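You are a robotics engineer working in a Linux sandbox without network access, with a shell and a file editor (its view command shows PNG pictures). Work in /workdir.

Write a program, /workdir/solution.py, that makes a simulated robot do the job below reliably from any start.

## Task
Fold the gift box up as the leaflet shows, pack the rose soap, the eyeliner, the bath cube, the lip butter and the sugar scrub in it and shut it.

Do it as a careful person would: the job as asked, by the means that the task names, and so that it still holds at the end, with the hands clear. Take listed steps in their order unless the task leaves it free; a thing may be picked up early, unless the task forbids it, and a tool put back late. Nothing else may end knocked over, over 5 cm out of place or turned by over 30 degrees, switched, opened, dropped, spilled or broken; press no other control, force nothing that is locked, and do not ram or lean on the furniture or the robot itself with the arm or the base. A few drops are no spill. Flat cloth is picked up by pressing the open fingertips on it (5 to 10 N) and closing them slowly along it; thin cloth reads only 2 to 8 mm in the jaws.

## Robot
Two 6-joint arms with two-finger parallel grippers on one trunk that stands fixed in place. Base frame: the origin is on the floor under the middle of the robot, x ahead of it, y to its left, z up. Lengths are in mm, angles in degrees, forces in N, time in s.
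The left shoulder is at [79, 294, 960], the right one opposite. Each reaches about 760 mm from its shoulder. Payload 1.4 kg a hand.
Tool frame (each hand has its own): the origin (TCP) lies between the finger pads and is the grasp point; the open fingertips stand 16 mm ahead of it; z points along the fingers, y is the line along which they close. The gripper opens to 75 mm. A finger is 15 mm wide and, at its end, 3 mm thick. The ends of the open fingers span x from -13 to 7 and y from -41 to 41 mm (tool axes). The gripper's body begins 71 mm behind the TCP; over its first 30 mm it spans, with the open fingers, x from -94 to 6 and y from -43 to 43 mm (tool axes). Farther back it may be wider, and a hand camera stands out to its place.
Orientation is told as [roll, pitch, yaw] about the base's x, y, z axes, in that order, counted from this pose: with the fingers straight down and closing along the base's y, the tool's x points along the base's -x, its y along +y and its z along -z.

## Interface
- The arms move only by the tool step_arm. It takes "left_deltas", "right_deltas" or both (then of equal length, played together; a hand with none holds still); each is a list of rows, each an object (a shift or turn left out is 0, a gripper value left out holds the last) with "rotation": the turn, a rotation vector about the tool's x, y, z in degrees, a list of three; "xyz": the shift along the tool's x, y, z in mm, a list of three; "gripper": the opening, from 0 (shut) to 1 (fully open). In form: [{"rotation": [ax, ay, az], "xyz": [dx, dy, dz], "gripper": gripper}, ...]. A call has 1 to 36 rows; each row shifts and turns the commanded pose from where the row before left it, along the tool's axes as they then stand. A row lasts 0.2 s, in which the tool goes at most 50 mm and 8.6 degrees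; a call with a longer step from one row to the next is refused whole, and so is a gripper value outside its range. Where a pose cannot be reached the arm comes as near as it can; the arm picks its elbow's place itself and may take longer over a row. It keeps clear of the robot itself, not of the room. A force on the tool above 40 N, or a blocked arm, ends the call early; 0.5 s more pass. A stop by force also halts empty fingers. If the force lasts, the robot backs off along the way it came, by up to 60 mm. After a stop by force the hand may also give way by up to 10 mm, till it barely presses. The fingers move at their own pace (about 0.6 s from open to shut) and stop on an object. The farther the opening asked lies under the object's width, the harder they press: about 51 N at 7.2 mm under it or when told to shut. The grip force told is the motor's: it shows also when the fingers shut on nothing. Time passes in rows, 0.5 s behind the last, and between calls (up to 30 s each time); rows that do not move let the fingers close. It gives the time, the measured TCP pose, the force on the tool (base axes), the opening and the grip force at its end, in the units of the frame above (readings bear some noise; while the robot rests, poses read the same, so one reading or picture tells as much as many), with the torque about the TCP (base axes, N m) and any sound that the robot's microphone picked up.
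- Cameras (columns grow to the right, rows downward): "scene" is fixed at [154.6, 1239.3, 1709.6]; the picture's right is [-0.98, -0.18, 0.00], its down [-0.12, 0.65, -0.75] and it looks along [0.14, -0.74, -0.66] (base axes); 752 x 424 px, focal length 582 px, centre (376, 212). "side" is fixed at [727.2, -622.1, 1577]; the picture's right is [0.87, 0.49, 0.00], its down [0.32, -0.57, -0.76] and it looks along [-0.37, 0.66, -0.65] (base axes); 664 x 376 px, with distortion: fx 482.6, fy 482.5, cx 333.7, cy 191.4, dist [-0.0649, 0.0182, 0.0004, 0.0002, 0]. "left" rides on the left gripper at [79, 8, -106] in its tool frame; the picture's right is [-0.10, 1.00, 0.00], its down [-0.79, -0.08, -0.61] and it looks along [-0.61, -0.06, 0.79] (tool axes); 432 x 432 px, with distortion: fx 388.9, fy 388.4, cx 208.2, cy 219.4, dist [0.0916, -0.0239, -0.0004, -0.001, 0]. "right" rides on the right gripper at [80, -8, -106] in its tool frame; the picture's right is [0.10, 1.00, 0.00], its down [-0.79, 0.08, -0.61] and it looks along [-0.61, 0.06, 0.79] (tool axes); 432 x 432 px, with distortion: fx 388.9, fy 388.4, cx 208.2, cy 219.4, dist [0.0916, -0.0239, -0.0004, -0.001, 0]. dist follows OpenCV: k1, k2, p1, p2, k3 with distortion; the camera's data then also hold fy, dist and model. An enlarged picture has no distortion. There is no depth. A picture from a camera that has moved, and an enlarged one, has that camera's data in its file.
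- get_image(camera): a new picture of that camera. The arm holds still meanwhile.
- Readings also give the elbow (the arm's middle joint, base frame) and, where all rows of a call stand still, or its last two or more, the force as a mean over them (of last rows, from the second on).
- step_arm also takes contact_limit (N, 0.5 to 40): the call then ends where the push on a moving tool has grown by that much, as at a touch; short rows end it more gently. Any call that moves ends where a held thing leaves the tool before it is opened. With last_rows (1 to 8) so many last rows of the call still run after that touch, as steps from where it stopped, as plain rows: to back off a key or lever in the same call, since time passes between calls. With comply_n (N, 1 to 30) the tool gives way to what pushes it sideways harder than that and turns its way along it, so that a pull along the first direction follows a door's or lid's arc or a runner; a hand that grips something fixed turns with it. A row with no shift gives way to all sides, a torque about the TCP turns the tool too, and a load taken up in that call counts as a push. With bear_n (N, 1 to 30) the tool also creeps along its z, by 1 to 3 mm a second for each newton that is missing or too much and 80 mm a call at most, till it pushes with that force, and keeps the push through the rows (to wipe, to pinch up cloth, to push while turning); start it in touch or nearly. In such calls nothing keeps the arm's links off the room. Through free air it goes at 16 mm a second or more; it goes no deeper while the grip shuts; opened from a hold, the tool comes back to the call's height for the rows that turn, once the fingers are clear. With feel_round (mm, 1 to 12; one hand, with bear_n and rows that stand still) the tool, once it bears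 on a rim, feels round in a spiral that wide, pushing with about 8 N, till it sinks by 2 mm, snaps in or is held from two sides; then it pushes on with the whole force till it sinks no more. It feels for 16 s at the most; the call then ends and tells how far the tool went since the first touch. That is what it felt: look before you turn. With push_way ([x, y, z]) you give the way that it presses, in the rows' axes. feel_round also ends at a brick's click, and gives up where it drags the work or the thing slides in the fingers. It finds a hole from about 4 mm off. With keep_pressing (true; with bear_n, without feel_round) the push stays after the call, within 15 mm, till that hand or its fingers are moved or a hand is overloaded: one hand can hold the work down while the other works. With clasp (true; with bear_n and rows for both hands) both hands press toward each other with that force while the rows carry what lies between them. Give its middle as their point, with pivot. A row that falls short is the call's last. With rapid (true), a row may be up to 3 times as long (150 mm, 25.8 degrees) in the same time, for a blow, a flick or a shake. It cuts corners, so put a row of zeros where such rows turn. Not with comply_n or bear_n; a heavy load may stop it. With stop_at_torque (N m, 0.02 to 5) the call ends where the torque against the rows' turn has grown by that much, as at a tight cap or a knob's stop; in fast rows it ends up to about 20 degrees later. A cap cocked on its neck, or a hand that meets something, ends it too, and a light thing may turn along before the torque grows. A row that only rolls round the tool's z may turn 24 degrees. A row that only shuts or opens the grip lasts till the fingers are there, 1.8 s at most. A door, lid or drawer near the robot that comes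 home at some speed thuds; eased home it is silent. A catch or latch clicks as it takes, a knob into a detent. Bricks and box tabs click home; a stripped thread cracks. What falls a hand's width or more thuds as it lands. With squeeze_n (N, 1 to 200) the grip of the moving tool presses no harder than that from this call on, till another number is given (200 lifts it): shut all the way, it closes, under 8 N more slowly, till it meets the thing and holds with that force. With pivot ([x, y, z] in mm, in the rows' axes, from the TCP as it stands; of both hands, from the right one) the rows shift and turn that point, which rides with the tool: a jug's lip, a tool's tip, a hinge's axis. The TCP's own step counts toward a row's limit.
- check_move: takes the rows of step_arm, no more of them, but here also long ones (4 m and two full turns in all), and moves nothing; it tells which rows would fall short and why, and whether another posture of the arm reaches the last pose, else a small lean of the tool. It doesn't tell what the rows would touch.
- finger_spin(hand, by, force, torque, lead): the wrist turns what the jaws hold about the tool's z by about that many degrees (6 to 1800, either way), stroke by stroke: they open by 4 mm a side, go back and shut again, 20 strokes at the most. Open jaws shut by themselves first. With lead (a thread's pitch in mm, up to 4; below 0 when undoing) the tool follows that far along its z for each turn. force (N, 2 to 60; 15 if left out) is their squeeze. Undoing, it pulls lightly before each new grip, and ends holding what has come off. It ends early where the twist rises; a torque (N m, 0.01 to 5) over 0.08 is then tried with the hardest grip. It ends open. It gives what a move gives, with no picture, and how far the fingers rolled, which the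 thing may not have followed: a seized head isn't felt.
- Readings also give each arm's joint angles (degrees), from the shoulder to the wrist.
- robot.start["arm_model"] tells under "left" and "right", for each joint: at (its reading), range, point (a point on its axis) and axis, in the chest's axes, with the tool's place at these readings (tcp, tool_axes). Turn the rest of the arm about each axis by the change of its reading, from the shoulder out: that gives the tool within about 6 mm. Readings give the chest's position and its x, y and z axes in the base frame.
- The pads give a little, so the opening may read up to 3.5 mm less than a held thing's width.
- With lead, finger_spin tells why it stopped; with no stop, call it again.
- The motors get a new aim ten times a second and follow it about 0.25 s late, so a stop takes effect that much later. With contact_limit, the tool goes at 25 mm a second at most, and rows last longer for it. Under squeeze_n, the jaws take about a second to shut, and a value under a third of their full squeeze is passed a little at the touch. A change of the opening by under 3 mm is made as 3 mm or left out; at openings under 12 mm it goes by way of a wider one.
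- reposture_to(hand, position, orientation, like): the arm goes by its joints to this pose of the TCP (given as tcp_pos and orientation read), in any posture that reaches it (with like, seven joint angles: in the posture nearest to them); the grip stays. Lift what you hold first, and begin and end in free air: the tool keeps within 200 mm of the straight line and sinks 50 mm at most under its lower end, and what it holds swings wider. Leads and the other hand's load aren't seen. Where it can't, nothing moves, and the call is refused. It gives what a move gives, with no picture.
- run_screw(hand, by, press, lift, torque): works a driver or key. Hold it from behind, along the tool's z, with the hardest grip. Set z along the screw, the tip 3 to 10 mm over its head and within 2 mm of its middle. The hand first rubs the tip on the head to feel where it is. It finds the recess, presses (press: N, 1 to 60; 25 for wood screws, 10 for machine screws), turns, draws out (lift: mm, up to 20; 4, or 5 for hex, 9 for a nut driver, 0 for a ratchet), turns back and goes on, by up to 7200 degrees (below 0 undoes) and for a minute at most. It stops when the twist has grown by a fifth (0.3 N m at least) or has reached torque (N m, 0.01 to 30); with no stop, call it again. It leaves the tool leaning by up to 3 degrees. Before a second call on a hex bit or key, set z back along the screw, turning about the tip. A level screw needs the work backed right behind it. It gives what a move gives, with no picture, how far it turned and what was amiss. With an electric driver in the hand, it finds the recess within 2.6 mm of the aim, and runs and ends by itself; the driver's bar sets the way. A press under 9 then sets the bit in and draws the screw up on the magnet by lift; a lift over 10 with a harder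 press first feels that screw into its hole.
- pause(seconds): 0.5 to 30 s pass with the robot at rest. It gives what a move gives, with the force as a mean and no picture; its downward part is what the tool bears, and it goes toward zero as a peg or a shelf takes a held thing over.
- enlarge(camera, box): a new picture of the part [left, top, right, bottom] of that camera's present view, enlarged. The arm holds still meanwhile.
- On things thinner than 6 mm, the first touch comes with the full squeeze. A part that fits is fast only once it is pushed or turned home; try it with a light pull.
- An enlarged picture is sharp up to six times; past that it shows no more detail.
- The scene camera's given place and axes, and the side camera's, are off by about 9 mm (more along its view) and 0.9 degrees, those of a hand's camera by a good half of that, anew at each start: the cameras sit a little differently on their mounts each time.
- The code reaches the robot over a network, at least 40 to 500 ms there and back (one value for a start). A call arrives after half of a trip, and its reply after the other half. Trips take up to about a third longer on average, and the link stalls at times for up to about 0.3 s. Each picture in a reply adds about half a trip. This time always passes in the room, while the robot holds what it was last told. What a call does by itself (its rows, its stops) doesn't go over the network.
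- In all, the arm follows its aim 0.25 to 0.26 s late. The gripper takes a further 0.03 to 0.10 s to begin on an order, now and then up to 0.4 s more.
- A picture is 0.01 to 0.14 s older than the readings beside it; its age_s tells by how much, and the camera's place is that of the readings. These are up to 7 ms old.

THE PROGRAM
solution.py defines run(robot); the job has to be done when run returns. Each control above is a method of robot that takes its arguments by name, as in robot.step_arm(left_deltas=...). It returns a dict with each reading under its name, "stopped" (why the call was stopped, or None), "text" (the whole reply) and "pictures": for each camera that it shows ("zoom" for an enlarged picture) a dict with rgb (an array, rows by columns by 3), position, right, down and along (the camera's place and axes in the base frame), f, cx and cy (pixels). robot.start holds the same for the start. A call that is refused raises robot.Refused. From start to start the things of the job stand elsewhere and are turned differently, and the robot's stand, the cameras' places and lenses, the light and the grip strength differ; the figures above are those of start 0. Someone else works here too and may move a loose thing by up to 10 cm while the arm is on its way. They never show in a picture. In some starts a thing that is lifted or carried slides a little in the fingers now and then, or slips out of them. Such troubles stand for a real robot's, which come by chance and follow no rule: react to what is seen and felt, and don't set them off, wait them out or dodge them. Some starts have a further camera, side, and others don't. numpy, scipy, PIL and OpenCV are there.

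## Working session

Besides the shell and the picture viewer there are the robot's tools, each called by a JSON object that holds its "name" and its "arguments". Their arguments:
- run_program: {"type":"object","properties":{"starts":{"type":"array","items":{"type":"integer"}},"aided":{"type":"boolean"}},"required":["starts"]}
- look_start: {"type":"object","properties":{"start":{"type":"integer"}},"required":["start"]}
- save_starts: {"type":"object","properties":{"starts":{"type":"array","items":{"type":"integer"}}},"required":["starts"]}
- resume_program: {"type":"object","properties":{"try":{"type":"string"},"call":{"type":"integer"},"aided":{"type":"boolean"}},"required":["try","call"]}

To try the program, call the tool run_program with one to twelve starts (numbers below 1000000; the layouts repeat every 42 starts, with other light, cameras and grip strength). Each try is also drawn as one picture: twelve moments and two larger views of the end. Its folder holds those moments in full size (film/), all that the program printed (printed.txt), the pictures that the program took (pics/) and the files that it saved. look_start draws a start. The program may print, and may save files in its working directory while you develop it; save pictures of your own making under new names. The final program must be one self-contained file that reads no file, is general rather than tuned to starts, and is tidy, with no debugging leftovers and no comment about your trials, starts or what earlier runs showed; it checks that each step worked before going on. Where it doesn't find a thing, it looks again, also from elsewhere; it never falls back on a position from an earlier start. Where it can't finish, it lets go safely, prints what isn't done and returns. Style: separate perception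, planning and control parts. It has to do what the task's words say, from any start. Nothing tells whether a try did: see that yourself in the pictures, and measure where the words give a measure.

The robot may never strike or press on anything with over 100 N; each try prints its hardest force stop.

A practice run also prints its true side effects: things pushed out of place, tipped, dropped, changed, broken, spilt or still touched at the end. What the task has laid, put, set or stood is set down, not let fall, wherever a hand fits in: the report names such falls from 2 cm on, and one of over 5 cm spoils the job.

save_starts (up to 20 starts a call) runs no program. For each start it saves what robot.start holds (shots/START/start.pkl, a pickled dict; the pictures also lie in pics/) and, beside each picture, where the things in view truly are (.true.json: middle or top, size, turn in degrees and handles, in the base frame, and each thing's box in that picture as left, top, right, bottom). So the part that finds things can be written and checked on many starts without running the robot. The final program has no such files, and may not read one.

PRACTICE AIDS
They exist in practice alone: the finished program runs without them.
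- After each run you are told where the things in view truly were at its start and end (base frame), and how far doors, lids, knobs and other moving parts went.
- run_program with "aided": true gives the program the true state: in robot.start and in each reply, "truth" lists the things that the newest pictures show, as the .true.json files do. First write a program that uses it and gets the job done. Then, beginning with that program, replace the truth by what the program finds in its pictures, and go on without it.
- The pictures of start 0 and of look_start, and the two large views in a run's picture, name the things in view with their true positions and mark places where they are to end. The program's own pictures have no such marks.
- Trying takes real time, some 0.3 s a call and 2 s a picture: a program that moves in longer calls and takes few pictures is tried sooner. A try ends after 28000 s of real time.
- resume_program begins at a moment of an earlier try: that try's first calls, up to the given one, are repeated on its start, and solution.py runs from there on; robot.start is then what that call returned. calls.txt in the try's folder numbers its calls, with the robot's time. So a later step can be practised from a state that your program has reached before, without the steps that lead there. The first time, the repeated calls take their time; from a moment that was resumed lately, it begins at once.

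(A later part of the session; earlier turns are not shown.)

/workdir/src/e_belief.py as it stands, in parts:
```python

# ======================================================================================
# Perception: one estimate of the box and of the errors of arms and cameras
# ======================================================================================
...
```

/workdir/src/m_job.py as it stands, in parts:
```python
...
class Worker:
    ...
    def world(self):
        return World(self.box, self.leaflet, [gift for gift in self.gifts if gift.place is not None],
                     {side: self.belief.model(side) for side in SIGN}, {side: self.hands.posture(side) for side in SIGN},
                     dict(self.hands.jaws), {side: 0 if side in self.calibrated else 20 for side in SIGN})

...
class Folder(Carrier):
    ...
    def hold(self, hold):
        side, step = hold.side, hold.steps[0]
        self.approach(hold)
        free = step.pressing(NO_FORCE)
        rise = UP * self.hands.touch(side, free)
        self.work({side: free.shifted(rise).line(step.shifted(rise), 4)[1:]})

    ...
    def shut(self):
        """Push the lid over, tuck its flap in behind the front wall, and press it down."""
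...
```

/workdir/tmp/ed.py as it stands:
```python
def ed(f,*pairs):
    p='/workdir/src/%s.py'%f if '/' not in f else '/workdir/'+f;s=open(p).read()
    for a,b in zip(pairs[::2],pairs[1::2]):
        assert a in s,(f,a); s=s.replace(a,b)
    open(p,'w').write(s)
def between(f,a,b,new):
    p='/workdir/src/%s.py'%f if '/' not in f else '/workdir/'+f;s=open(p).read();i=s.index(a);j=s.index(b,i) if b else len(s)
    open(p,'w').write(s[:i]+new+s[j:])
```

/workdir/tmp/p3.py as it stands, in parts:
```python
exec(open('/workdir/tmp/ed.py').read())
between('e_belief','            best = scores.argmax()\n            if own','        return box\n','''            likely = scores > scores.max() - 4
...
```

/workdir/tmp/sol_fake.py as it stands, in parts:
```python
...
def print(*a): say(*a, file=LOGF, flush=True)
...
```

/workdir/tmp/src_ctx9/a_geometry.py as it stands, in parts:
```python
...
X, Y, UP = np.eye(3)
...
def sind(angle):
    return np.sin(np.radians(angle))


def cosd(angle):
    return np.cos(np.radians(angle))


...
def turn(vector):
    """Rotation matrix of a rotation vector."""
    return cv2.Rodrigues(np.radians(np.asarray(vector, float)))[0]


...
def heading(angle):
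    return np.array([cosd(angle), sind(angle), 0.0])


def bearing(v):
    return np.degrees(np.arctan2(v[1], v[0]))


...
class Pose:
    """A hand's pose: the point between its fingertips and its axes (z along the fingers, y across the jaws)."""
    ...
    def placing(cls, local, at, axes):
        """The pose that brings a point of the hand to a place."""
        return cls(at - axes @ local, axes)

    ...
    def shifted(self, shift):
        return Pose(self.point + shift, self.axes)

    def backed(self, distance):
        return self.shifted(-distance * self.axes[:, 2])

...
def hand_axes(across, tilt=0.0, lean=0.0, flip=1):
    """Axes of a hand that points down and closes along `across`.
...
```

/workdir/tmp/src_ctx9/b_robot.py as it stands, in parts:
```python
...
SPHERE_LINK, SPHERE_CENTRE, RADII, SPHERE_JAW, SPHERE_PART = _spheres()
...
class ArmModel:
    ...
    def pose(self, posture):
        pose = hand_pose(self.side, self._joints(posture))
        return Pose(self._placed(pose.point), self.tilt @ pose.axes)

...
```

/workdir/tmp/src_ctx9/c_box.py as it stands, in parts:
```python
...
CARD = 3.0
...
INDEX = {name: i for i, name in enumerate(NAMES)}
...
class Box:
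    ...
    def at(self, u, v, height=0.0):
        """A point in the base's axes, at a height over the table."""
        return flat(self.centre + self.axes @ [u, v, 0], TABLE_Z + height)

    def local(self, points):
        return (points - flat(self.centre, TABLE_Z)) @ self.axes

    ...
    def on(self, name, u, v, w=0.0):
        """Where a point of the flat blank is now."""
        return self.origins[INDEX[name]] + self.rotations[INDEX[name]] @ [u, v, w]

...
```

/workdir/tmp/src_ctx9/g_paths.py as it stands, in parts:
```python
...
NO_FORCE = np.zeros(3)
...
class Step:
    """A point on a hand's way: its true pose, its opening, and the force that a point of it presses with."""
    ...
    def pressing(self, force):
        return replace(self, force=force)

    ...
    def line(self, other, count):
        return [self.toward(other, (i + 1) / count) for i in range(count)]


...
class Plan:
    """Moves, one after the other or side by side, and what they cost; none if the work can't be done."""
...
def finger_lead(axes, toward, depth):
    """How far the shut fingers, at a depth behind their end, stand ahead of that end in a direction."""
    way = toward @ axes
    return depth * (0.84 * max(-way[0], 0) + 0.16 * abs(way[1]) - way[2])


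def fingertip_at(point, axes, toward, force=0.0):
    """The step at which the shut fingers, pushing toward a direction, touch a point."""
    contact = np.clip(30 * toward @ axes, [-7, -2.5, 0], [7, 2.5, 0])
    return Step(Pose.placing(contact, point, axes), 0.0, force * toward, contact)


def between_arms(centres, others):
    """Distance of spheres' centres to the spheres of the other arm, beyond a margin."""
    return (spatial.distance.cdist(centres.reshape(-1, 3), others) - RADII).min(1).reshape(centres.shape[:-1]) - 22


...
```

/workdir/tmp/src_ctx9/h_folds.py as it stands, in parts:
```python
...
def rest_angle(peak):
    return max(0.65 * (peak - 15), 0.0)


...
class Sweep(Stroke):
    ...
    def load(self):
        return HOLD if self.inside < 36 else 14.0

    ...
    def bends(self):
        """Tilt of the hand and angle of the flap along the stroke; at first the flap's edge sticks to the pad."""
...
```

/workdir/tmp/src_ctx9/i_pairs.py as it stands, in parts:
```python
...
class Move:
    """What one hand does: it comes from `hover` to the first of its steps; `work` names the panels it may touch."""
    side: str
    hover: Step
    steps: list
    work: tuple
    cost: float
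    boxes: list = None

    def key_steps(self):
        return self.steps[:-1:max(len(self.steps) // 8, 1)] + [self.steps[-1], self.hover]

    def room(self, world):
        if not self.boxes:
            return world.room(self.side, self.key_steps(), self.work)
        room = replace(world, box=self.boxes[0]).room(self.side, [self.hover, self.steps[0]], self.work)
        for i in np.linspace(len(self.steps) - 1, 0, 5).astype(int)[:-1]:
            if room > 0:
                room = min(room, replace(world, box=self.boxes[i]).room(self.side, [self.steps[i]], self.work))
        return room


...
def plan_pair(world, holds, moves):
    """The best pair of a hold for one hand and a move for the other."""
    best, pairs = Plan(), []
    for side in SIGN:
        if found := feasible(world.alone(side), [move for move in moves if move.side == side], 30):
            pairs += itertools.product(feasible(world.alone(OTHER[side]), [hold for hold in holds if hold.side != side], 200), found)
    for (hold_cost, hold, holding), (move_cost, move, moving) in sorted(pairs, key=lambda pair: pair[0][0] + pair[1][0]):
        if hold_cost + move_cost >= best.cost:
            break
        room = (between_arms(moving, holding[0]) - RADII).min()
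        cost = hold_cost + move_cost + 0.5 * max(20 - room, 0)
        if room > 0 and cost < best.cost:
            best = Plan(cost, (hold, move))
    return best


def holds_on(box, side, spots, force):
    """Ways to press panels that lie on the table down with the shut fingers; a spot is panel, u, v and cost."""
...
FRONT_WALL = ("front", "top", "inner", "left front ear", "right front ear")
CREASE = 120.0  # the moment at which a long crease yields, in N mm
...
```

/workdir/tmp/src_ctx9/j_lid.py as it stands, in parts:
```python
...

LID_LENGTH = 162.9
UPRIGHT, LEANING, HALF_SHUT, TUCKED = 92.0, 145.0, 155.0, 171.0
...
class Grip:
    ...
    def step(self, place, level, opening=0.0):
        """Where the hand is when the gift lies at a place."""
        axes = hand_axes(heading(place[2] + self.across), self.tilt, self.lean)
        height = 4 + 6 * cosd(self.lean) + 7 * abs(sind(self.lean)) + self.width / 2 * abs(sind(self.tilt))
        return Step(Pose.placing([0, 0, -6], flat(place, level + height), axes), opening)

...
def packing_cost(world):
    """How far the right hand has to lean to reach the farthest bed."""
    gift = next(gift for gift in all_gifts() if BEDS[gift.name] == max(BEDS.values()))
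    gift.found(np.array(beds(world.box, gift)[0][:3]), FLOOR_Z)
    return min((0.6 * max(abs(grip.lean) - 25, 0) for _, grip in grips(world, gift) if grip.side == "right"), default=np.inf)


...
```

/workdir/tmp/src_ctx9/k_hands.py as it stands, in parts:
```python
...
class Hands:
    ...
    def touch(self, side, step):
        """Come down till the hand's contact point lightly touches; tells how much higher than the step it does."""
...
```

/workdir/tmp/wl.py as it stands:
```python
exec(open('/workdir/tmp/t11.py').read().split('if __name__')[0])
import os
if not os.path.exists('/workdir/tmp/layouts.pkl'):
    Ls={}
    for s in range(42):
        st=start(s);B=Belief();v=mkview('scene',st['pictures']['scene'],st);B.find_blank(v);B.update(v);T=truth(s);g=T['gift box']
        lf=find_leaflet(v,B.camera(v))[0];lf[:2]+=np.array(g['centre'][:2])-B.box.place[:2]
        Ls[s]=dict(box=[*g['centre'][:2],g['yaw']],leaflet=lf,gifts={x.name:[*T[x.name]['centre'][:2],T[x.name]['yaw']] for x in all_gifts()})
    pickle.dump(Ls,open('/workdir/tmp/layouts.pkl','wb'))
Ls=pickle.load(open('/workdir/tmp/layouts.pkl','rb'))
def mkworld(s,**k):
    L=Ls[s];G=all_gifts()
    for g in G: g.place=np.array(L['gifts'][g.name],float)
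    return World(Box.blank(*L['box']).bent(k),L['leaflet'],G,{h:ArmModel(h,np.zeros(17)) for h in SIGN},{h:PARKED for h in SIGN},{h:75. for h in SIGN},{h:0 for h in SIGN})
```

```bash
cd /workdir; for s in 18 21 41 1; do echo == $s; awk '/MARK fold_lid_flaps/{f=1} f' runs/048_start$s/log.txt | grep -v "look\|sight\|mark\|CARRY" | sed -E 's/ (lbe|lfe|rbe|rfe|fro|inn|top|ls|rs)=[-0-9]+//g' | grep -v " touch\| move \| carry" | cut -c1-170 | head -34; done
```

```text
== 18
MARK fold_lid_flaps 617 t1162 389,145,4 lw=94 rw=93 tuc=64
SLIDE [385.2 142.    3.2] [355.  90.  10.] ('left side',) l at [-82  35  23] z [ 0.  0. -1.] x [0. 1. 0.] c1
  insist #622 t1204 l [-110.7  -21.9   23.8] tilt-3.0 F [-1  4  5] w2.5/0 g14 | 365,100,11 T2
  insist #623 t1206 l [-108.   -24.5   97.8] tilt-2.8 F [ 0  0 -1] w28.4/28 g0 | 365,100,11
SEEN n6 361,97,10(-2) lw=92(-2)(-3) rw=90(+2) tuc=61
PLAN 634 85s r at [  0 -45   3] z [ 0.  0. -1.] x [-1.   0.2  0. ] c4 | l at [  0 312  19] z [ 0.  -0.5 -0.9] x [-1.  0. -0.] c0
  insist #643 t1239 r [ -1.2 -44.9   4. ] tilt-0.2 F [ 2  2 22] w0.0/0 g37 | 365,100,11
  insist #647 t1248 l [ -2.1 172.5 211. ] tilt19.4 F [-3  2 -3] w2.5/0 g21 | 365,100,11 lid=25 tuc=40
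  insist #649 t1253 l [ -0.2 267.1 135.1] tilt0.9 F [0 1 2] w2.5/0 g22 | 365,100,11 lid=12 tuc=57
  insist #650 t1255 l [ -1.8 259.3 196.2] tilt0.9 F [ 0  1 -2] w23.4/24 g0 | 365,100,11 tuc=61
SEEN n3 360,98,10 bac=21(-2) lw=92(-3) rw=91(-2)(+2) tuc=62
  insist #659 t1280 l [ -0.7  88.1 179.9] tilt0.1 F [1 1 0] w0.0/0 g38 | 365,100,11 lid=26 tuc=61
  insist #661 t1288 l [ -1.7 268.4  42.2] tilt0.1 F [-1 -2  1] w0.0/0 g38 | 365,100,11 lid=10 tuc=61
  insist #662 t1290 l [ -2.4 315.4  84.1] tilt-0.0 F [-2 -3  2] w0.0/0 g39 | 365,100,11 lid=10 tuc=61
  insist #663 t1292 r [ -0.4 -48.2  73. ] tilt-0.0 F [-1  0 -1] w0.0/0 g38 | 365,100,11 lid=10 tuc=61
SEEN n5 386,117,10 bac=36(+6)(-19)(+4)(-3)(+33) lw=92 lid=2(-8)(-15)(+22) rw=91(-2) tuc=62
WRONG None {'left side': np.float64(32.90387640996377), 'front': np.float64(-19.204918991818545), 'right front ear': np.float64(-14.947817659802581), 'back': np.float64(5
MARK raise_back 675 t1312 365,100,11 lw=94 lid=10 rw=93 tuc=61
  insist #689 t1334 r [-112.9 -311.2   77.8] tilt0.1 F [ 1  0 -1] w48.6/49 g0 | 365,100,11 bac=30 lw=94 lid=10 rw=93 tuc=61
  insist #704 t1355 r [-29.2  35.7  79.2] tilt-0.0 F [2 3 0] w48.6/49 g0 | 365,100,11 bac=30 lid=10 tuc=61
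  insist #721 t1380 r [  3.8 -46.8  78.2] tilt-0.4 F [ 3  2 -1] w28.4/28 g0 | 365,100,11 lid=10 tuc=61
  insist #737 t1403 r [36.5 39.7 81.5] tilt-0.3 F [ 0 -1 -2] w48.6/49 g0 | 365,100,11 bac=30 lid=10 tuc=61
  insist #754 t1431 r [-28.  -11.2  79.6] tilt0.0 F [0 0 0] w46.1/46 g0 | 365,100,11 tuc=61
  insist #774 t1465 l [29.7 -7.1 73.8] tilt-0.4 F [-1  0 -1] w50.0/50 g0 | 365,100,11
MARK pack 776 t1466 365,100,11
PLAN 776 1s r at [ -4 -77  58] z [ 0.   0.5 -0.9] x [-0.9  0.4  0.2] c-5 | l at [  1 256  80] z [ 0.  -0.6 -0.8] x [-0.5 -0.7  0.5] c8 | r at [ -1 -84 123] z [ 0.   0.5 -
  insist #785 t1484 r [ -4.8 -77.6  59.2] tilt-24.4 F [ 2  0 18] w0.0/0 g38 | 365,100,11
  insist #789 t1493 l [ -0.  -13.3 126.9] tilt9.5 F [-2  5  5] w0.0/0 g38 | 365,100,11 lw=94 lid=55 rw=93 tuc=60
  insist #790 t1495 l [ 4.4 32.6 95. ] tilt12.4 F [0 0 6] w0.0/0 g38 | 365,100,11 lw=94 lid=64 rw=93 tuc=45
  insist #791 t1497 r [  -9.  -125.2  146.3] tilt-24.5 F [-4  0 -1] w0.0/0 g39 | 365,100,11 bac=85 lw=94 lid=65 rw=93 tuc=50
  insist #792 t1499 l [ 3.1 36.4 79.1] tilt10.7 F [-1  1  2] w0.0/0 g38 | 365,100,11 bac=89 lw=94 lid=68 rw=93 tuc=50
  insist #798 t1511 r [ -3.  -72.7  91.9] tilt-13.3 F [-2 -3  0] w0.0/0 g38 | 364,104,11 bac=86 lw=94 lid=74 rw=93 tuc=88
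  insist #799 t1513 r [ -5.  -81.7  56.8] tilt-12.1 F [-1 -8  3] w0.0/0 g39 | 364,105,11 bac=91 lid=73 rw=93 tuc=94
  insist #799 t1513 l [ 3.7 34.4 73.2] tilt-9.7 F [-2 17 26] w0.0/0 g39 | 364,105,11 bac=91 lid=73 rw=93 tuc=94
== 21
MARK fold_lid_flaps 645 t1351 401,142,1 rw=88 tuc=64
SLIDE [393.1 143.1   1. ] [395.  90.   0.] ('left side',) l at [-82  34  23] z [ 0. -0. -1.] x [ 0.  1. -0.] c1
  insist #650 t1374 l [-83.1 -15.3  23.3] tilt-2.2 F [-1  1  0] w2.5/0 g20 | 399,90,0 T1
  insist #651 t1376 l [-86.1 -14.5  92.1] tilt-1.9 F [ 1  0 -2] w28.5/28 g0 | 399,90,0
SEEN n2 391,90,0(-3) lw=94(-3) rw=85(+4) tuc=64
PLAN 654 13s r at [  0 -20   3] z [ 0.  0. -1.] x [-0.5  0.9  0. ] c2 | l at [  0 311  18] z [-0.  -0.5 -0.9] x [-1. -0.  0.] c0
  insist #661 t1396 r [  1.  -19.3   4.7] tilt0.1 F [ 0  1 23] w0.0/0 g39 | 399,90,0
  insist #665 t1405 l [  1.7 179.1 206. ] tilt15.9 F [ 5 -1 -2] w2.8/0 g13 | 399,90,0 lid=29 tuc=36
  insist #667 t1410 l [  1.9 271.1 127.8] tilt1.5 F [ 3 -1  1] w2.8/0 g14 | 399,90,0 lid=14 tuc=57
  insist #668 t1412 l [  1.5 267.6 186.1] tilt1.3 F [0 0 0] w23.6/24 g0 | 399,90,0 tuc=58
SEEN n6 390,90,0 bac=27(-3)(-6) lw=95(-2) rw=85(+10) tuc=62(+4)
WRONG None {'top': np.float64(10.40670447323734), 'inner': np.float64(-6.400000000000006)} [-8.9  0.7  0.1]
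  insist #685 t1447 l [  0.5  87.6 179. ] tilt0.2 F [2 2 0] w0.0/0 g35 | 399,90,0 lid=43 tuc=58
  insist #687 t1455 l [ -3.8 263.8  56.4] tilt-0.1 F [-1 -2  1] w0.0/0 g35 | 399,90,0 lid=18 tuc=58
  insist #688 t1457 l [ -3.4 309.5 102.2] tilt0.7 F [-3 -3  0] w0.0/0 g34 | 399,90,0 tuc=58
  insist #689 t1459 r [  0.2 -20.2  76.8] tilt0.6 F [ 0  0 -1] w0.0/0 g38 | 399,90,0 lid=18 tuc=58
TROUBLE 709 the box can't be made out
SEEN n12 388,95,0 bac=36(-3)(-86)(-24) lw=95 lid=-2(-20)(-2) rw=85 tuc=62(+4)
WRONG the box can't be made out {'left side': np.float64(-24.371575621034793), 'left back ear': np.float64(-85.987404112689), 'lid': np.float64(-19.957788892108805)} [-10
MARK raise_back 712 t1518 399,90,0
  insist #725 t1541 r [-21.9  35.6  81. ] tilt0.1 F [-2 -5  0] w48.7/49 g0 | 399,90,0 bac=24
  insist #748 t1573 r [ -3.6 -47.6  77.1] tilt-0.0 F [ 5  4 -1] w28.8/29 g0 | 399,89,0
  insist #769 t1604 l [38.3 37.3 81.6] tilt-0.3 F [ 0  0 -2] w48.7/49 g0 | 399,88,0 bac=24
  insist #792 t1636 l [-29.6 -12.9  78.9] tilt0.5 F [0 0 0] w46.2/46 g0 | 399,88,0
  insist #808 t1666 r [29.5 -7.7 78.1] tilt0.2 F [-2 -3  0] w50.2/50 g0 | 399,88,0
MARK pack 810 t1667 399,88,0
PLAN 810 1s r at [ -4 -77  58] z [-0.   0.5 -0.9] x [-0.9  0.4  0.2] c-5 | l at [  1 226 122] z [ 0.  -0.6 -0.8] x [-0.5 -0.7  0.5] c4 | r at [ -1 -84 123] z [-0.   0.5 -
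  insist #816 t1678 r [ -2.3 -73.7  56.6] tilt-24.7 F [ 0  1 17] w0.0/0 g38 | 399,88,0
  insist #820 t1688 l [  5.4 -38.9 176.1] tilt16.7 F [-3 11 32] w0.0/0 g31 | 404,-20,-1 lid=84 tuc=62
  insist #821 t1690 l [ 0.8 49.1 85. ] tilt-10.6 F [-2  0  1] w0.0/0 g32 | 405,-20,-1 lw=96 lid=60 rw=93 tuc=62
  insist #822 t1692 r [  -0.7 -153.9  115.5] tilt-16.7 F [ 0 -1 -2] w0.0/0 g38 | 405,-21,-1 bac=17 lw=96 lid=60 rw=93 tuc=62
  insist #823 t1693 l [-1.1 43.1 76. ] tilt-9.9 F [-3  2  1] w0.0/0 g32 | 405,-21,-1 bac=18 lw=96 lid=62 rw=93 tuc=62
  insist #828 t1705 r [ -2.7 -66.9  92.6] tilt-14.2 F [-2 -1  1] w0.0/0 g39 | 405,-21,-1 bac=19 lw=96 lid=62 rw=93 tuc=62
  insist #829 t1707 r [ -1.3 -68.4  66.5] tilt-14.7 F [0 0 2] w0.0/0 g38 | 405,-21,-1 bac=19 lw=96 lid=70 rw=93 tuc=62
== 41
MARK fold_lid_flaps 549 t1138 412,134,3 lw=96 rw=91 tuc=66
SLIDE [400.3 132.2   3.3] [375.  90.  10.] ('right side',) l at [82 34 23] z [-0.1 -0.  -1. ] x [-0.  1. -0.] c1
  insist #552 t1177 l [52.6  5.6 19.8] tilt-3.5 F [-2  2 -1] w2.8/0 g12 | 390,94,10 T1
  insist #553 t1179 l [52.2  5.9 87.1] tilt-3.7 F [-2  1  0] w28.8/29 g0 | 390,94,10
SEEN n2 378,91,9(-3) lw=95(-3) rw=87 tuc=63
PLAN 556 40s r at [  0 -45   3] z [ 0.  0. -1.] x [-1.   0.2  0. ] c4 | l at [  0 311  20] z [ 0.  -0.5 -0.9] x [-1.  0. -0.] c0
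  insist #563 t1197 r [  2.1 -43.1   6. ] tilt0.7 F [ 2  2 17] w0.0/0 g35 | 390,94,10
  insist #566 t1206 l [ -0.2 183.  209.1] tilt19.8 F [-2  2 -2] w2.5/0 g16 | 390,94,10 lid=12 tuc=46
  insist #568 t1211 l [ -0.7 273.2 128.5] tilt2.9 F [ 0 -1  2] w2.5/0 g17 | 390,94,10 lid=2 tuc=63
  insist #569 t1213 l [ -0.2 271.7 185.6] tilt2.9 F [-1  0 -2] w23.5/24 g0 | 390,94,10 tuc=64
SEEN n3 376,92,9 bac=19(-3) lw=95(-3) rw=89(-2) tuc=23(-41)
WRONG None {'tuck': np.float64(-41.13395083037034)} [-13.2  -1.3  -0.1]
  insist #581 t1239 l [ -4.6  89.  179.3] tilt0.5 F [1 1 1] w0.0/0 g36 | 389,93,10 lid=9 tuc=64
  insist #583 t1247 l [ -2.8 270.1  32.3] tilt0.2 F [1 0 2] w0.0/0 g36 | 389,93,10 tuc=64
  insist #584 t1249 l [ -3.2 312.9  77.2] tilt0.5 F [ 1 -1 -2] w0.0/0 g35 | 389,93,10 tuc=64
  insist #585 t1251 r [  5.8 -40.1  83.3] tilt0.5 F [-2 -3  0] w0.0/0 g35 | 389,93,10 tuc=64
SEEN n3 378,92,10 bac=36(-3) lw=95(-2) rw=88(-3) tuc=62
MARK raise_back 590 t1259 389,93,10 bac=35 lw=96 rw=91 tuc=64
  insist #603 t1282 r [-27.9  36.6  81.5] tilt-0.2 F [4 6 1] w48.8/49 g0 | 389,95,10 bac=35 tuc=64
  insist #625 t1317 r [  1.9 -46.9  87. ] tilt-0.7 F [-4 -4  0] w28.5/28 g0 | 389,94,10 tuc=64
  insist #640 t1340 r [39.8 33.8 82.3] tilt-0.2 F [-3 -5  0] w48.8/49 g0 | 389,94,10 bac=35 tuc=64
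  insist #653 t1364 r [-26.6  -8.5  79.4] tilt0.0 F [ 2  3 -1] w46.0/46 g0 | 389,94,10 tuc=64
  insist #675 t1396 r [26.4 -4.2 86.6] tilt0.2 F [ 0  1 -1] w50.0/50 g0 | 389,94,10 tuc=64
MARK pack 680 t1401 389,94,10 lw=96 tuc=64
PLAN 680 1s r at [ -4 -77  58] z [-0.   0.5 -0.9] x [-0.9  0.4  0.2] c-5 | l at [  1 264  63] z [-0.  -0.6 -0.8] x [-0.5 -0.7  0.5] c9 | r at [  0 -84 123] z [-0.   0.5 -
  insist #687 t1414 r [ -2.8 -78.2  61.7] tilt-24.0 F [ 1  3 17] w0.0/0 g34 | 389,94,10 tuc=64
  insist #691 t1424 l [ -2.8 -12.4 125.9] tilt10.6 F [0 2 4] w0.0/0 g36 | 389,94,10 lw=96 lid=55 rw=91 tuc=64
  insist #692 t1426 l [ 0.9 43.5 89.8] tilt-11.3 F [-1 -1  3] w0.0/0 g36 | 389,94,10 bac=88 lw=96 lid=58 tuc=60
  insist #693 t1428 r [  -1.7 -127.9  150.2] tilt-23.8 F [-1 -1 -2] w0.0/0 g35 | 389,94,10 bac=88 lw=96 lid=58 rw=91 tuc=60
  insist #694 t1429 l [-0.8 39.6 78.5] tilt-11.0 F [-2  1  2] w0.0/0 g36 | 389,94,10 bac=90 lw=96 lid=65 rw=91 tuc=60
  insist #700 t1439 r [ -2.  -70.1  91.1] tilt0.4 F [ 0 -2  0] w0.0/0 g35 | 387,105,10 bac=86 lw=96 lid=75 rw=91 tuc=85
  insist #701 t1442 r [ -1.9 -80.3  57.6] tilt1.0 F [ 1 -8  3] w0.0/0 g35 | 387,106,10 bac=91 lw=96 lid=73 tuc=91
  insist #701 t1442 l [-0.8 33.5 75.6] tilt-10.4 F [-2 14 24] w0.0/0 g36 | 387,106,10 bac=91 lw=96 lid=73 tuc=91
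  insist #702 t1444 r [  -3.1 -119.3  104.5] tilt1.5 F [ 1  0 -1] w0.0/0 g35 | 388,99,10 bac=90 lw=96 lid=80 rw=91 tuc=66
== 1
MARK fold_lid_flaps 695 t1562 421,173,4
SLIDE [415.  174.4   3.8] [355.  90.   0.] ('left side',) l at [-82  35  23] z [ 0. -0. -1.] x [ 0.  1. -0.] c1
  insist #700 t1605 l [-144.3  -40.1   24. ] tilt-1.9 F [0 1 1] w2.6/0 g13 | 359,88,0
  insist #701 t1608 l [-143.2  -40.    94.6] tilt-1.7 F [ 0  0 -2] w28.7/29 g0 | 359,88,0
SEEN n3 354,89,0(-2) lw=89(-3) rw=85 tuc=63
PLAN 706 33s r at [ 40 -19   3] z [ 0.  0. -1.] x [-0.5  0.9  0. ] c6 | l at [  0 311  19] z [-0.  -0.5 -0.9] x [-1. -0.  0.] c0
  insist #712 t1634 r [ 38.5 -20.6   4.4] tilt-0.5 F [ 1  1 22] w0.0/0 g42 | 359,88,0
  insist #716 t1644 l [  2.3 181.5 212.9] tilt17.1 F [-4  1 -4] w2.6/0 g11 | 359,88,0 lid=10 tuc=42
  insist #718 t1650 l [  0.8 273.6 130.8] tilt1.3 F [ 1 -1  0] w2.6/0 g11 | 359,88,0 lid=2 tuc=60
  insist #719 t1652 l [  2.7 274.4 191.3] tilt1.3 F [ 0 -1 -2] w23.8/24 g0 | 359,88,0 tuc=60
SEEN n2 354,90,0 bac=21(+2) lw=49(-3) rw=85 tuc=59
  insist #726 t1669 l [  5.7  90.5 183.7] tilt-0.1 F [ 2  0 -1] w0.0/0 g45 | 359,88,0 lw=90 lid=9 rw=88 tuc=60
  insist #728 t1678 l [  2.7 272.5  34.1] tilt-0.7 F [-1 -1  1] w0.0/0 g44 | 359,88,0 tuc=60
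  insist #729 t1680 l [  3.9 317.9  76.8] tilt-1.3 F [-1  0  0] w0.0/0 g44 | 359,88,0 tuc=60
  insist #730 t1682 r [ 37.6 -23.   71.9] tilt-1.1 F [ 0  1 -1] w0.0/0 g42 | 359,88,0 tuc=60
SEEN n2 354,91,0 bac=38(+2)(+2) lw=56(-2) rw=84 tuc=59
MARK raise_back 733 t1687 359,88,0 bac=35
  insist #746 t1713 r [-24.4  35.7  80.8] tilt0.3 F [-1 -3 -1] w48.7/49 g0 | 359,88,0 bac=35
  insist #768 t1753 r [  5.6 -49.9  86.5] tilt14.9 F [0 0 0] w28.7/29 g0 | 359,88,0 tuc=60
  insist #790 t1795 r [ 256.6 -213.8   81.9] tilt0.2 F [-3 -1  0] w44.4/44 g0 | 359,88,0 bac=35 lw=90 rw=88 tuc=60
  insist #814 t1834 r [38.7 33.8 85. ] tilt-0.6 F [-1  0  0] w44.7/45 g0 | 359,88,0 bac=35 tuc=60
  insist #827 t1859 r [-26.6 -12.   80.5] tilt-0.1 F [-1 -1  0] w45.8/46 g0 | 359,88,0 tuc=60
  insist #845 t1885 r [30.2 -7.8 80.9] tilt0.1 F [-3 -2 -1] w49.9/50 g0 | 359,88,0 tuc=60
MARK pack 847 t1886 359,88,0 tuc=60
PLAN 847 1s r at [ -4 -77  58] z [ 0.   0.5 -0.9] x [-0.9  0.4  0.2] c-5 | l at [  1 264  63] z [-0.  -0.6 -0.8] x [-0.5 -0.7  0.5] c9 | r at [ -1 -84 125] z [ 0.   0.5 -
  insist #855 t1901 r [ -5.1 -74.5  57.2] tilt-24.8 F [-1  3 15] w0.0/0 g41 | 359,88,0 lw=90 tuc=60
  insist #859 t1911 l [  3.7  -6.  131.7] tilt10.3 F [-3  7  7] w0.0/0 g44 | 359,88,0 lw=90 lid=59 rw=88 tuc=49
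  insist #860 t1913 l [  7.3  29.6 103.4] tilt13.9 F [0 0 8] w0.0/0 g44 | 359,88,0 lw=90 lid=61 rw=87 tuc=40
  insist #861 t1916 r [  -5.3 -121.9  144. ] tilt-25.0 F [ 0  2 -2] w0.0/0 g41 | 359,88,0 bac=85 lw=90 lid=61 rw=87 tuc=51
  insist #862 t1917 l [ 5.3 36.  82.6] tilt11.9 F [-2  0  3] w0.0/0 g45 | 359,88,0 bac=90 lw=90 lid=62 rw=87 tuc=51
  insist #867 t1935 r [  2.8 -67.5  96.3] tilt-14.4 F [-3 -3  1] w0.0/0 g40 | 362,104,1 bac=86 lw=90 lid=75 rw=88 tuc=71
  insist #868 t1937 r [  0.9 -74.2  64.2] tilt-13.8 F [-1 -5  2] w0.0/0 g39 | 362,104,1 bac=87 lid=86 rw=88 tuc=52
  insist #868 t1937 l [ 5.2 31.4 67.2] tilt10.5 F [-2  4  4] w0.0/0 g44 | 362,104,1 bac=87 lid=86 rw=88 tuc=52
  insist #869 t1940 r [   1.8 -112.9  112.3] tilt-13.8 F [ 2  1 -1] w0.0/0 g39 | 362,104,1 bac=89 lw=90 lid=85 rw=88 tuc=53
```

```bash
cd /workdir
cat > tmp/e1.py <<'E'
exec(open('/workdir/tmp/ed.py').read())
between('j_lid','LID_LENGTH = 162.9','# ======================================================================================\n# Planning: the gifts','''LID_LENGTH, TUCK_LENGTH = 162.9, 44.9
LID_CREASE, RIDGE = np.array([86.5, 54.5]), np.array([-78.0, 56.0])  # v and height; the ridge is the front wall's inner edge
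HOOKED = 14.0
TUCKED, SHUT = 169.0, 182.0


def swung(box, angle):
    """The box with the lid swung up from the table: first the back wall rises, then the lid bends. At 180 it is level."""
    back = min(angle - box["lid"], 90)
    return box.bent({"back": back, "lid": angle - back})


def swing(box):
    return box["back"] + box["lid"]


def lid_lifts(box, side, peak=62):
    """Ways to take the lid by its tuck, lift it off the table with the back wall, and let it down till it rests."""
    angles = np.r_[np.linspace(box["back"], peak, 14), np.linspace(peak, rest_angle(peak), 6)[1:]]
    boxes = [box.bent({"back": angle, "tuck": min(box["tuck"], max(110 - angle, box["tuck"] - 20))}) for angle in angles]
    moves = []
    for u, lean, flip in itertools.product((0, -35, 35), (0, 15, -15, 30, -30), (1, -1)):
        steps = [Step(Pose(b.on("tuck", u, 302.4 + 20) + b.rotations[INDEX["lid"], :, 1] * b["back"] / 30,
                           hand_axes(box.axes[:, 1], swing(b) + b["tuck"] - 90, lean, flip)), 0) for b in boxes]
        opened = replace(steps[0], opening=24)
        moves.append(Move(side, Step(opened.pose.backed(50), 24), [opened, steps[0]] + steps, ("tuck",),
                          0.1 * abs(u) + 0.4 * abs(lean), boxes[:1] * 2 + boxes, 16))
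    return moves


def lid_push(box, axes, u, reach, moment=CREASE):
    """The step at which the shut fingers bear on the outside of the lid, `reach` from its crease."""
    toward = box.rotations[INDEX["lid"], :, 2]
    lead = max(finger_lead(axes, toward, LID_LENGTH - reach), 0)
    return fingertip_at(box.on("lid", u, 139.5 + reach, -CARD / 2 - lead), axes, toward, moment / reach)


def behind_lid(box, step):
    """The step from which fingers come under the lid, clear of its end."""
    _, v, _ = box.local(box.on("lid", 0, 302.4) - step.pose.point + box.at(0, 0))
    return step.pressing(NO_FORCE).shifted((max(v, 0) + 25) * box.axes[:, 1] + 15 * UP)


def back_pushes(box, side):
    """Ways to push the back wall upright.

    A push on the lid may bend the lid's crease instead. So the fingers only lift the lid out of their way,
    run down it, and push on the wall itself.
    """
    moves = []
    for slant, u, lean, flip in itertools.product((60, 53, 46), (0, 30, -30), (0, 15, -15), (1, -1)):
        axes, steep = hand_axes(box.axes[:, 1], -slant, lean, flip), max(126 - slant + box["lid"] / 4, swing(box))
        keys = np.r_[np.linspace((max(swing(box) - 8, 7), 130), (steep, 130), 12), np.linspace((steep, 130), (steep, 50), 6)[1:]]
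        boxes = [swung(box, angle) for angle, _ in keys]
        steps = [lid_push(b, axes, u, reach, CREASE / 2) for b, (_, reach) in zip(boxes, keys)]
        steps += steps[-1].line(Step(Pose(box.at(u, 137, 22), axes), 0), 5)
        walls = [box.bent({"back": angle}) for angle in np.linspace(36, 90, 8)]
        steps += [fingertip_at(b.on("back", u, 86.5 + 36, -CARD / 2), axes, b.rotations[INDEX["back"], :, 2], b["back"] / 18) for b in walls]
        boxes += boxes[-1:] * 5 + walls
        hover, peak = behind_lid(box, steps[0]), len(steps)
        steps += steps[-1].pressing(NO_FORCE).line(Step(Pose(box.at(u, 220, 45), axes), 0), 10)
        steps += steps[-1].line(Step(Pose(box.at(u, 290, 90), axes), 0), 3)
        boxes[len(keys):] = walls[-1:] * (len(steps) - len(keys))
        moves.append(Move(side, hover, steps, ("back", "lid", "tuck"), 0.8 * (60 - slant) + 0.1 * abs(u) + 0.3 * abs(lean), boxes, peak))
    return moves


def astride(box, u, slant, lean, flip, slack=1.5):
    """The step at which the jaws stand astride the front wall, with the inner finger hooked over its ridge."""
    opening = (10 + HOOKED * sind(slant) + slack) / cosd(slant)
    pad = [0, flip * (opening - slack) / 2, -HOOKED]
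    return Step(Pose.placing(pad, box.at(u, *RIDGE), hand_axes(box.axes[:, 1], slant, lean, flip)), opening)


def on_finger(box, slant, depth):
    """The box with the tuck's end on the back of the hooked finger, or just before it, at a depth behind the finger's end."""
    along, across = depth - HOOKED, np.interp(depth, (0, 32, 80), (2.5, 7.5, 22))
    ahead = LID_CREASE[0] - RIDGE[0] + along * sind(slant) - across * cosd(slant)
    up = RIDGE[1] - LID_CREASE[1] + along * cosd(slant) + across * sind(slant)
    cosine = (ahead**2 + up**2 - LID_LENGTH**2 - TUCK_LENGTH**2) / (2 * LID_LENGTH * TUCK_LENGTH)
    tuck = max(np.degrees(np.arccos(min(cosine, 1))), box["tuck"])
    slope = bearing((ahead, up)) + bearing((LID_LENGTH + TUCK_LENGTH * cosd(tuck), TUCK_LENGTH * sind(tuck)))
    return box.bent({"back": 90, "lid": 90 - slope, "tuck": tuck})


def shutting(box):
    """Rows of the box's state, the slant of the hooked finger and how far it is drawn out, and the lid's resistance.

    The lid comes over till the tuck's end is at the hooked finger. That finger rights itself, which bends the tuck,
    and then guides it into the box like a shoehorn.
    """
    first = np.interp(box["tuck"], (30, 60), (55, 41))
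    bending = [(on_finger(box, slant, depth), slant, 0, 2) for slant, depth in np.linspace((first, 66), (16, 54), 9)]
    rows = [(swung(box, angle), first, 0, 1) for angle in np.linspace(swing(box) - 8, swing(bending[0][0]), 25)] + bending
    bent = bending[-1][0].bent({"lid": 0, "tuck": 100})
    rows += [(swung(bent, angle), 16, 0, 3.5) for angle in np.linspace(swing(bending[-1][0]), TUCKED, 11)[1:]]
    rows += [(swung(bent, TUCKED + drawn / 12), 16 + drawn / 3, drawn, 3.5) for drawn in (0, 5, 10, 16, 24, 36, 50)]
    return rows + [(swung(bent, angle), *rows[-1][1:]) for angle in np.linspace(swing(rows[-1][0]), SHUT, 7)[1:]]


def shoehorns(box, side):
    """Ways to hold the box by its front wall and to guide the tuck in."""
    rows, moves = shutting(box), []
    for u, lean, flip in itertools.product((0, -20, 20), (0, 12, -12, 24, -24), (1, -1)):
        steps = [astride(box, u, slant, lean, flip, 1.5 + min(drawn, 10)).shifted(UP * drawn) for _, slant, drawn, _ in rows]
        opened = astride(box, u, rows[0][1], lean, flip, 14)
        moves.append(Move(side, opened.shifted(UP * 55), [opened] + steps[1:], FRONT_WALL + ("tuck", "lid"),
                          0.1 * abs(u) + 0.5 * abs(lean), [row[0] for row in rows]))
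    return moves


def lid_pushes(box, side):
    """Ways to push the lid over from behind and down."""
    rows, moves = shutting(box), []
    for u, yaw, slant in itertools.product((0, 30, -30), range(0, 360, 30), (38, 30, 46)):
        upright, steps = box.axes @ hand_axes(heading(yaw)), []
        for state, _, _, resistance in rows:
            axes = turn(-box.axes[:, 0] * np.interp(swing(state), (110, 150), (slant, 26))) @ upright
            steps.append(lid_push(state, axes, u, np.interp(swing(state), (65, 95), (130, 100)), resistance * CREASE))
        lead = finger_lead(steps[0].pose.axes, rows[0][0].rotations[INDEX["lid"], :, 2], 33)
        moves.append(Move(side, behind_lid(box, steps[0]), steps, ("lid", "tuck"),
                          0.1 * abs(u) + 0.3 * abs(slant - 38) + 0.5 * max(lead, 0), [row[0] for row in rows]))
    return moves


def plan_shut(world):
    return plan_pair(world, shoehorns(world.box, "right"), lid_pushes(world.box, "left"))


def floor_holds(box):
    """Ways for the right hand to hold the floor down, clear of the rising lid."""
    spots = [("base", u, v, 0.1 * abs(v) + 0.1 * abs(u)) for u in (0, -40, 40) for v in (-45, -20)]
    return [replace(hold, steps=2 * hold.steps, boxes=[box, swung(box, 103)]) for hold in holds_on(box, "right", spots, 20)]


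def plan_back(world):
    return plan_pair(world, floor_holds(world.box), back_pushes(world.box, "left"))


def plan_lift(world):
    """The lid is lifted off the table where the back wall can then be raised, and the box be packed and shut."""
    box = world.box
    lifted, standing = (replace(world, box=swung(box, angle)) for angle in (20, 42))
    later = packing_cost(standing)
    for planner, state in ((plan_shut, standing), (plan_back, lifted)):
        if later == np.inf or (later := later + planner(state).cost) == np.inf:
            return Plan()
    plan = plan_pair(world, floor_holds(box), lid_lifts(box, "left"))
    return Plan(plan.cost + later, plan.moves)


''')
ed('i_pairs','''    """What one hand does: it comes from `hover` to the first of its steps; `work` names the panels it may touch."""
''','''    """What one hand does: it comes from `hover` to the first of its steps; `work` names the panels it may touch.

    `boxes` holds the box's state at each step. The hand stays a while after `peak` steps, so that the crease sets.
    """
''','''    boxes: list = None
''','''    boxes: list = None
    peak: int = None
''','''        for i in np.linspace(len(self.steps) - 1, 0, 5).astype(int)[:-1]:
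''','''        for i in range(len(self.steps) - 1, 0, -4):
''','''        room = (between_arms(moving, holding[0]) - RADII).min()
''','''        room = min((between_arms(moving, centres) - RADII).min() for centres in holding[:-1])
''')
E
python3 tmp/e1.py; cat tmp/t23.py | head -30; cat tmp/lib.py
```

```text
exec(open('/workdir/tmp/wl.py').read())
def from_mark(run,n):
    R=pickle.loads(pickle.load(open(f'/workdir/runs/{run}/dev.pkl' if isinstance(run,str) else f'/workdir/tmp/dev{run}.pkl','rb'))['marks'][n]);G=all_gifts()
    for g,d in zip(G,R['gifts']): vars(g).update(d)
    B=Belief();B.mean,B.covariance=R['mean'],R['cov']
    return R,B,World(B.box,R['job']['leaflet'],G,{h:B.model(h) for h in SIGN},{h:np.delete(np.array(R['reading'][h+'_joint angles']),2) for h in SIGN},R['jaws'],{h:0 for h in SIGN})
if __name__=='__main__' and len(sys.argv)==1:
    R,B,w=from_mark('033_start4',95);print(B.mean[:16]);box=w.box
    hold,move=plan_pair(w,holds_on(box,'right',[('front',u,-120,0) for u in (0,-45,45)],22),[m for s in SIGN for m in ear_pushes(box,s,'left back ear',145)])
    for s in (move.hover,move.steps[0],move.steps[-1]): q=w.models['left'].posture(s.pose,True);print(q,hand_pose('left',q).backed(16).point,w.room('left',[s],move.work))
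    fl=FLAPS['right side']
    for flip in (1,-1):
        st=Pry('left',fl,*fl.section(box),40,0,flip);print(st.angle,[w.room('left',[s],('base','right side')) for s in st.key_steps()])
import glob,pickle,sys
for f in sorted(glob.glob('/workdir/src/[a-y]_*.py')): exec(compile(open(f).read(),f,'exec'))
from PIL import Image
np.set_printoptions(precision=1,suppress=True,linewidth=200)
def start(s): return pickle.load(open(f'/workdir/shots/{s}/start.pkl','rb'))
def truth(s):
    import json
    T={}
    for f in glob.glob(f'/workdir/shots/{s}/pics/*.true.json'):
        for t in json.load(open(f))['things']: T[t['name']]=t
    return T
def montage(ims,cols,out='/workdir/tmp/m.png'):
    h=max(i.shape[0] for i in ims);w=max(i.shape[1] for i in ims);M=np.zeros((h*((len(ims)+cols-1)//cols),w*cols,3),np.uint8)
    for k,i in enumerate(ims): M[k//cols*h:k//cols*h+i.shape[0],k%cols*w:k%cols*w+i.shape[1]]=i
    Image.fromarray(M).save(out)
```

```bash
cd /workdir; cat > tmp/t57.py <<'E'
import pickle,glob,numpy as np,sys
for d in sorted(sys.argv[1:] or glob.glob('/workdir/runs/0[2-4]*')):
    try: L=pickle.load(open(d+'/dev.pkl','rb'))['log']
    except Exception as e: continue
    last={}
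    for e in L:
        r=e['r']
        for t in r.get('truth') or []:
            if 'now' in t or 'centre' not in t: continue
            p=np.array(t['centre']);n=t['name']
            if n in last and np.linalg.norm(p-last[n][0])>12:
                dist=min(np.linalg.norm(np.array(rr[h+'_tcp_pos'])-pp) for h in('left','right') for rr,pp in((r,p),(last[n][2],last[n][0])))
                z=min(rr[h+'_tcp_pos'][2] for h in('left','right') for rr in(r,last[n][2]))
                if (n=='gift box' and z>800) or (n!='gift box' and dist>45): print(d[-12:],n,last[n][1],e['call'],last[n][0],p,'dist %d z %d'%(dist,z))
            last[n]=(p,e['call'],r)
E
python3 tmp/t57.py 2>&1 | head -40; grep -n "#77[0-9]\|#78[0-9]\|#79[0-9]\|CARRY 7\|STOP 7" runs/048_start1/log.txt | cut -c1-150; ls runs/048_start1
```

```text
/036_start18 sugar scrub 15 16 [ 377. -125.  750.] [ 279. -115.  750.] dist 89 z 834
s/048_start1 gift box 866 867 [359.  88. 741.] [362. 104. 741.] dist 99 z 836
s/048_start1 rose soap 866 867 [326. 127. 753.] [327. 143. 753.] dist 90 z 836
s/048_start1 eyeliner 866 867 [363.  38. 752.] [366.  54. 752.] dist 105 z 836
s/048_start1 bath cube 866 867 [395. 128. 753.] [397. 144. 753.] dist 90 z 836
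s/048_start1 lip butter 866 867 [331.  77. 753.] [333.  93. 753.] dist 97 z 836
s/048_start1 sugar scrub 866 867 [389.  82. 753.] [392.  98. 753.] dist 95 z 836
s/048_start1 gift box 869 870 [362. 104. 741.] [361.  54. 741.] dist 83 z 821
s/048_start1 rose soap 869 870 [327. 143. 753.] [327.  93. 753.] dist 79 z 821
s/048_start1 eyeliner 869 870 [366.  54. 752.] [364.   3. 752.] dist 87 z 821
s/048_start1 bath cube 869 870 [397. 144. 753.] [396.  93. 753.] dist 79 z 821
s/048_start1 lip butter 869 870 [333.  93. 753.] [332.  42. 753.] dist 79 z 821
s/048_start1 sugar scrub 869 870 [392.  98. 753.] [390.  47. 753.] dist 78 z 821
/048_start18 gift box 800 801 [365.  95. 741.] [375.  39. 741.] dist 87 z 822
/048_start18 rose soap 800 801 [333. 126. 753.] [343.  70. 753.] dist 73 z 822
/048_start18 eyeliner 800 801 [375.  48. 752.] [385.  -8. 752.] dist 105 z 822
/048_start18 bath cube 800 801 [394. 137. 753.] [404.  81. 753.] dist 77 z 822
/048_start18 lip butter 800 801 [338.  80. 752.] [348.  24. 752.] dist 86 z 822
/048_start18 sugar scrub 800 801 [396.  89. 753.] [406.  33. 753.] dist 86 z 822
/048_start18 eyeliner 804 805 [384.  -9. 752.] [372.  -8. 752.] dist 114 z 864
/048_start18 gift box 809 810 [366.  40. 741.] [378.  17. 741.] dist 145 z 852
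/048_start18 rose soap 809 810 [336.  73. 753.] [344.  46. 753.] dist 127 z 852
/048_start18 eyeliner 809 810 [372.  -8. 752.] [393. -28. 752.] dist 144 z 852
/048_start18 bath cube 809 810 [398.  79. 753.] [404.  62. 753.] dist 137 z 852
/048_start18 lip butter 809 810 [338.  26. 753.] [353.  -1. 753.] dist 118 z 852
/048_start18 sugar scrub 809 810 [396.  31. 753.] [410.  14. 753.] dist 145 z 852
/048_start18 gift box 846 847 [375.  28. 741.] [391. -45. 741.] dist 87 z 824
/048_start18 rose soap 846 847 [341.  55. 753.] [357. -18. 753.] dist 77 z 824
/048_start18 eyeliner 846 847 [390. -20. 752.] [406. -93. 752.] dist 105 z 824
/048_start18 bath cube 846 847 [401.  71. 753.] [417.  -2. 753.] dist 79 z 824
/048_start18 lip butter 846 847 [350.   8. 753.] [366. -65. 753.] dist 88 z 824
/048_start18 sugar scrub 846 847 [407.  23. 753.] [423. -50. 753.] dist 85 z 824
/048_start18 gift box 883 884 [390. -48. 741.] [390. -49. 755.] dist 96 z 806
/048_start18 rose soap 883 884 [356. -20. 753.] [357. -23. 772.] dist 120 z 806
/048_start18 bath cube 883 884 [416.  -4. 753.] [417.  -8. 772.] dist 126 z 806
/048_start18 gift box 884 885 [390. -49. 755.] [392. -55. 775.] dist 86 z 800
/048_start18 rose soap 884 885 [357. -23. 772.] [360. -34. 799.] dist 112 z 800
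/048_start18 eyeliner 884 885 [407. -97. 757.] [ 413. -120.  758.] dist 46 z 800
/048_start18 bath cube 884 885 [417.  -8. 772.] [421. -19. 799.] dist 119 z 800
/048_start18 lip butter 884 885 [367. -70. 764.] [ 376. -102.  769.] dist 55 z 800
611:CARRY 735 rose soap right 90 15 [ 583 -126   34] [326 127   0]
623:CARRY 756 eyeliner right 90 36 [658 -37  53] [354  43   0]
629:  sight #770 right eye 0.68 [360  38   0] err [ 2 -4  0] tilt 0 z743
630:  sight #771 scene eye 0.82 [251 410 -65] err [-106  367  -66] tilt 0 z743
631:  sight #773 left eye 0.58 [333 329   0] err [-25 286  -1] tilt 0 z743
632:  sight #775 right eye 0.91 [359  39   0] err [ 1 -3  0] tilt 0 z743
634:  sight #777 right bc 0.51 [605  -5  33] err [-2 -7  0] tilt 0 z740
635:  sight #778 scene bc 0.95 [607  -2  35] err [ 0 -4  1] tilt 0 z740
636:  sight #780 right bc 0.98 [608   0  34] err [ 0 -2  0] tilt 0 z740
637:CARRY 780 bath cube right 90 42 [608   0  34] [ 605 -125   33]
638:  move #781 t1780 r [257.3 -92.   30.8] tilt0.2 F [ 5  2 -1] w53.9/54 g0 | 359,88,0 fro=90 inn=91 lw=90 rfe=90 rs=89 rw=88 top=88 tuc=60
639:  move #783 t1782 r [256.5 -92.5  12. ] tilt0.2 F [-1  0  0] w53.9/54 g0 | 359,88,0 fro=90 inn=91 lw=90 rfe=90 rs=89 rw=88 top=88 tuc=60
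640:  carry #785 t1788 r [ 249.9 -217.2   18.8] tilt-0.5 F [-1  0  0] w35.4/0 g17 | 359,88,0 fro=90 lbe=85 lw=90 rfe=90 rs=89 rw=88 top=88 tuc=60
641:  touch #789 t1793 r [ 256.  -214.5   12. ] tilt0.1 F [-5 -1  7] w35.4/0 g16 | 359,88,0 bac=35 fro=90 lbe=85 lw=90 rfe=90 rs=89 rw=88 tuc=60
642:  insist #790 t1795 r [ 256.6 -213.8   81.9] tilt0.2 F [-3 -1  0] w44.4/44 g0 | 359,88,0 bac=35 lbe=85 lw=90 rfe=90 rs=89 rw=88 top=88 tuc=60
643:  sight #792 right bc 0.54 [ 604 -125   35] err [-3 -4  1] tilt 0 z740
644:  sight #793 scene bc 0.98 [ 608 -125   37] err [ 0 -3  3] tilt 0 z740
645:  sight #795 right bc 0.99 [ 618 -128   34] err [ 9 -7  0] tilt 0 z740
647:  sight #797 right bc 0.82 [ 606 -125   34] err [-2 -4  0] tilt 0 z740
648:  sight #799 right bc 0.77 [ 606 -124   34] err [-1 -3  0] tilt 0 z740
649:CARRY 799 bath cube right 90 30 [ 606 -124   34] [388 128   0]
calls.txt
dev.pkl
film
film.png
log.txt
pics
printed.txt
solution.py
```

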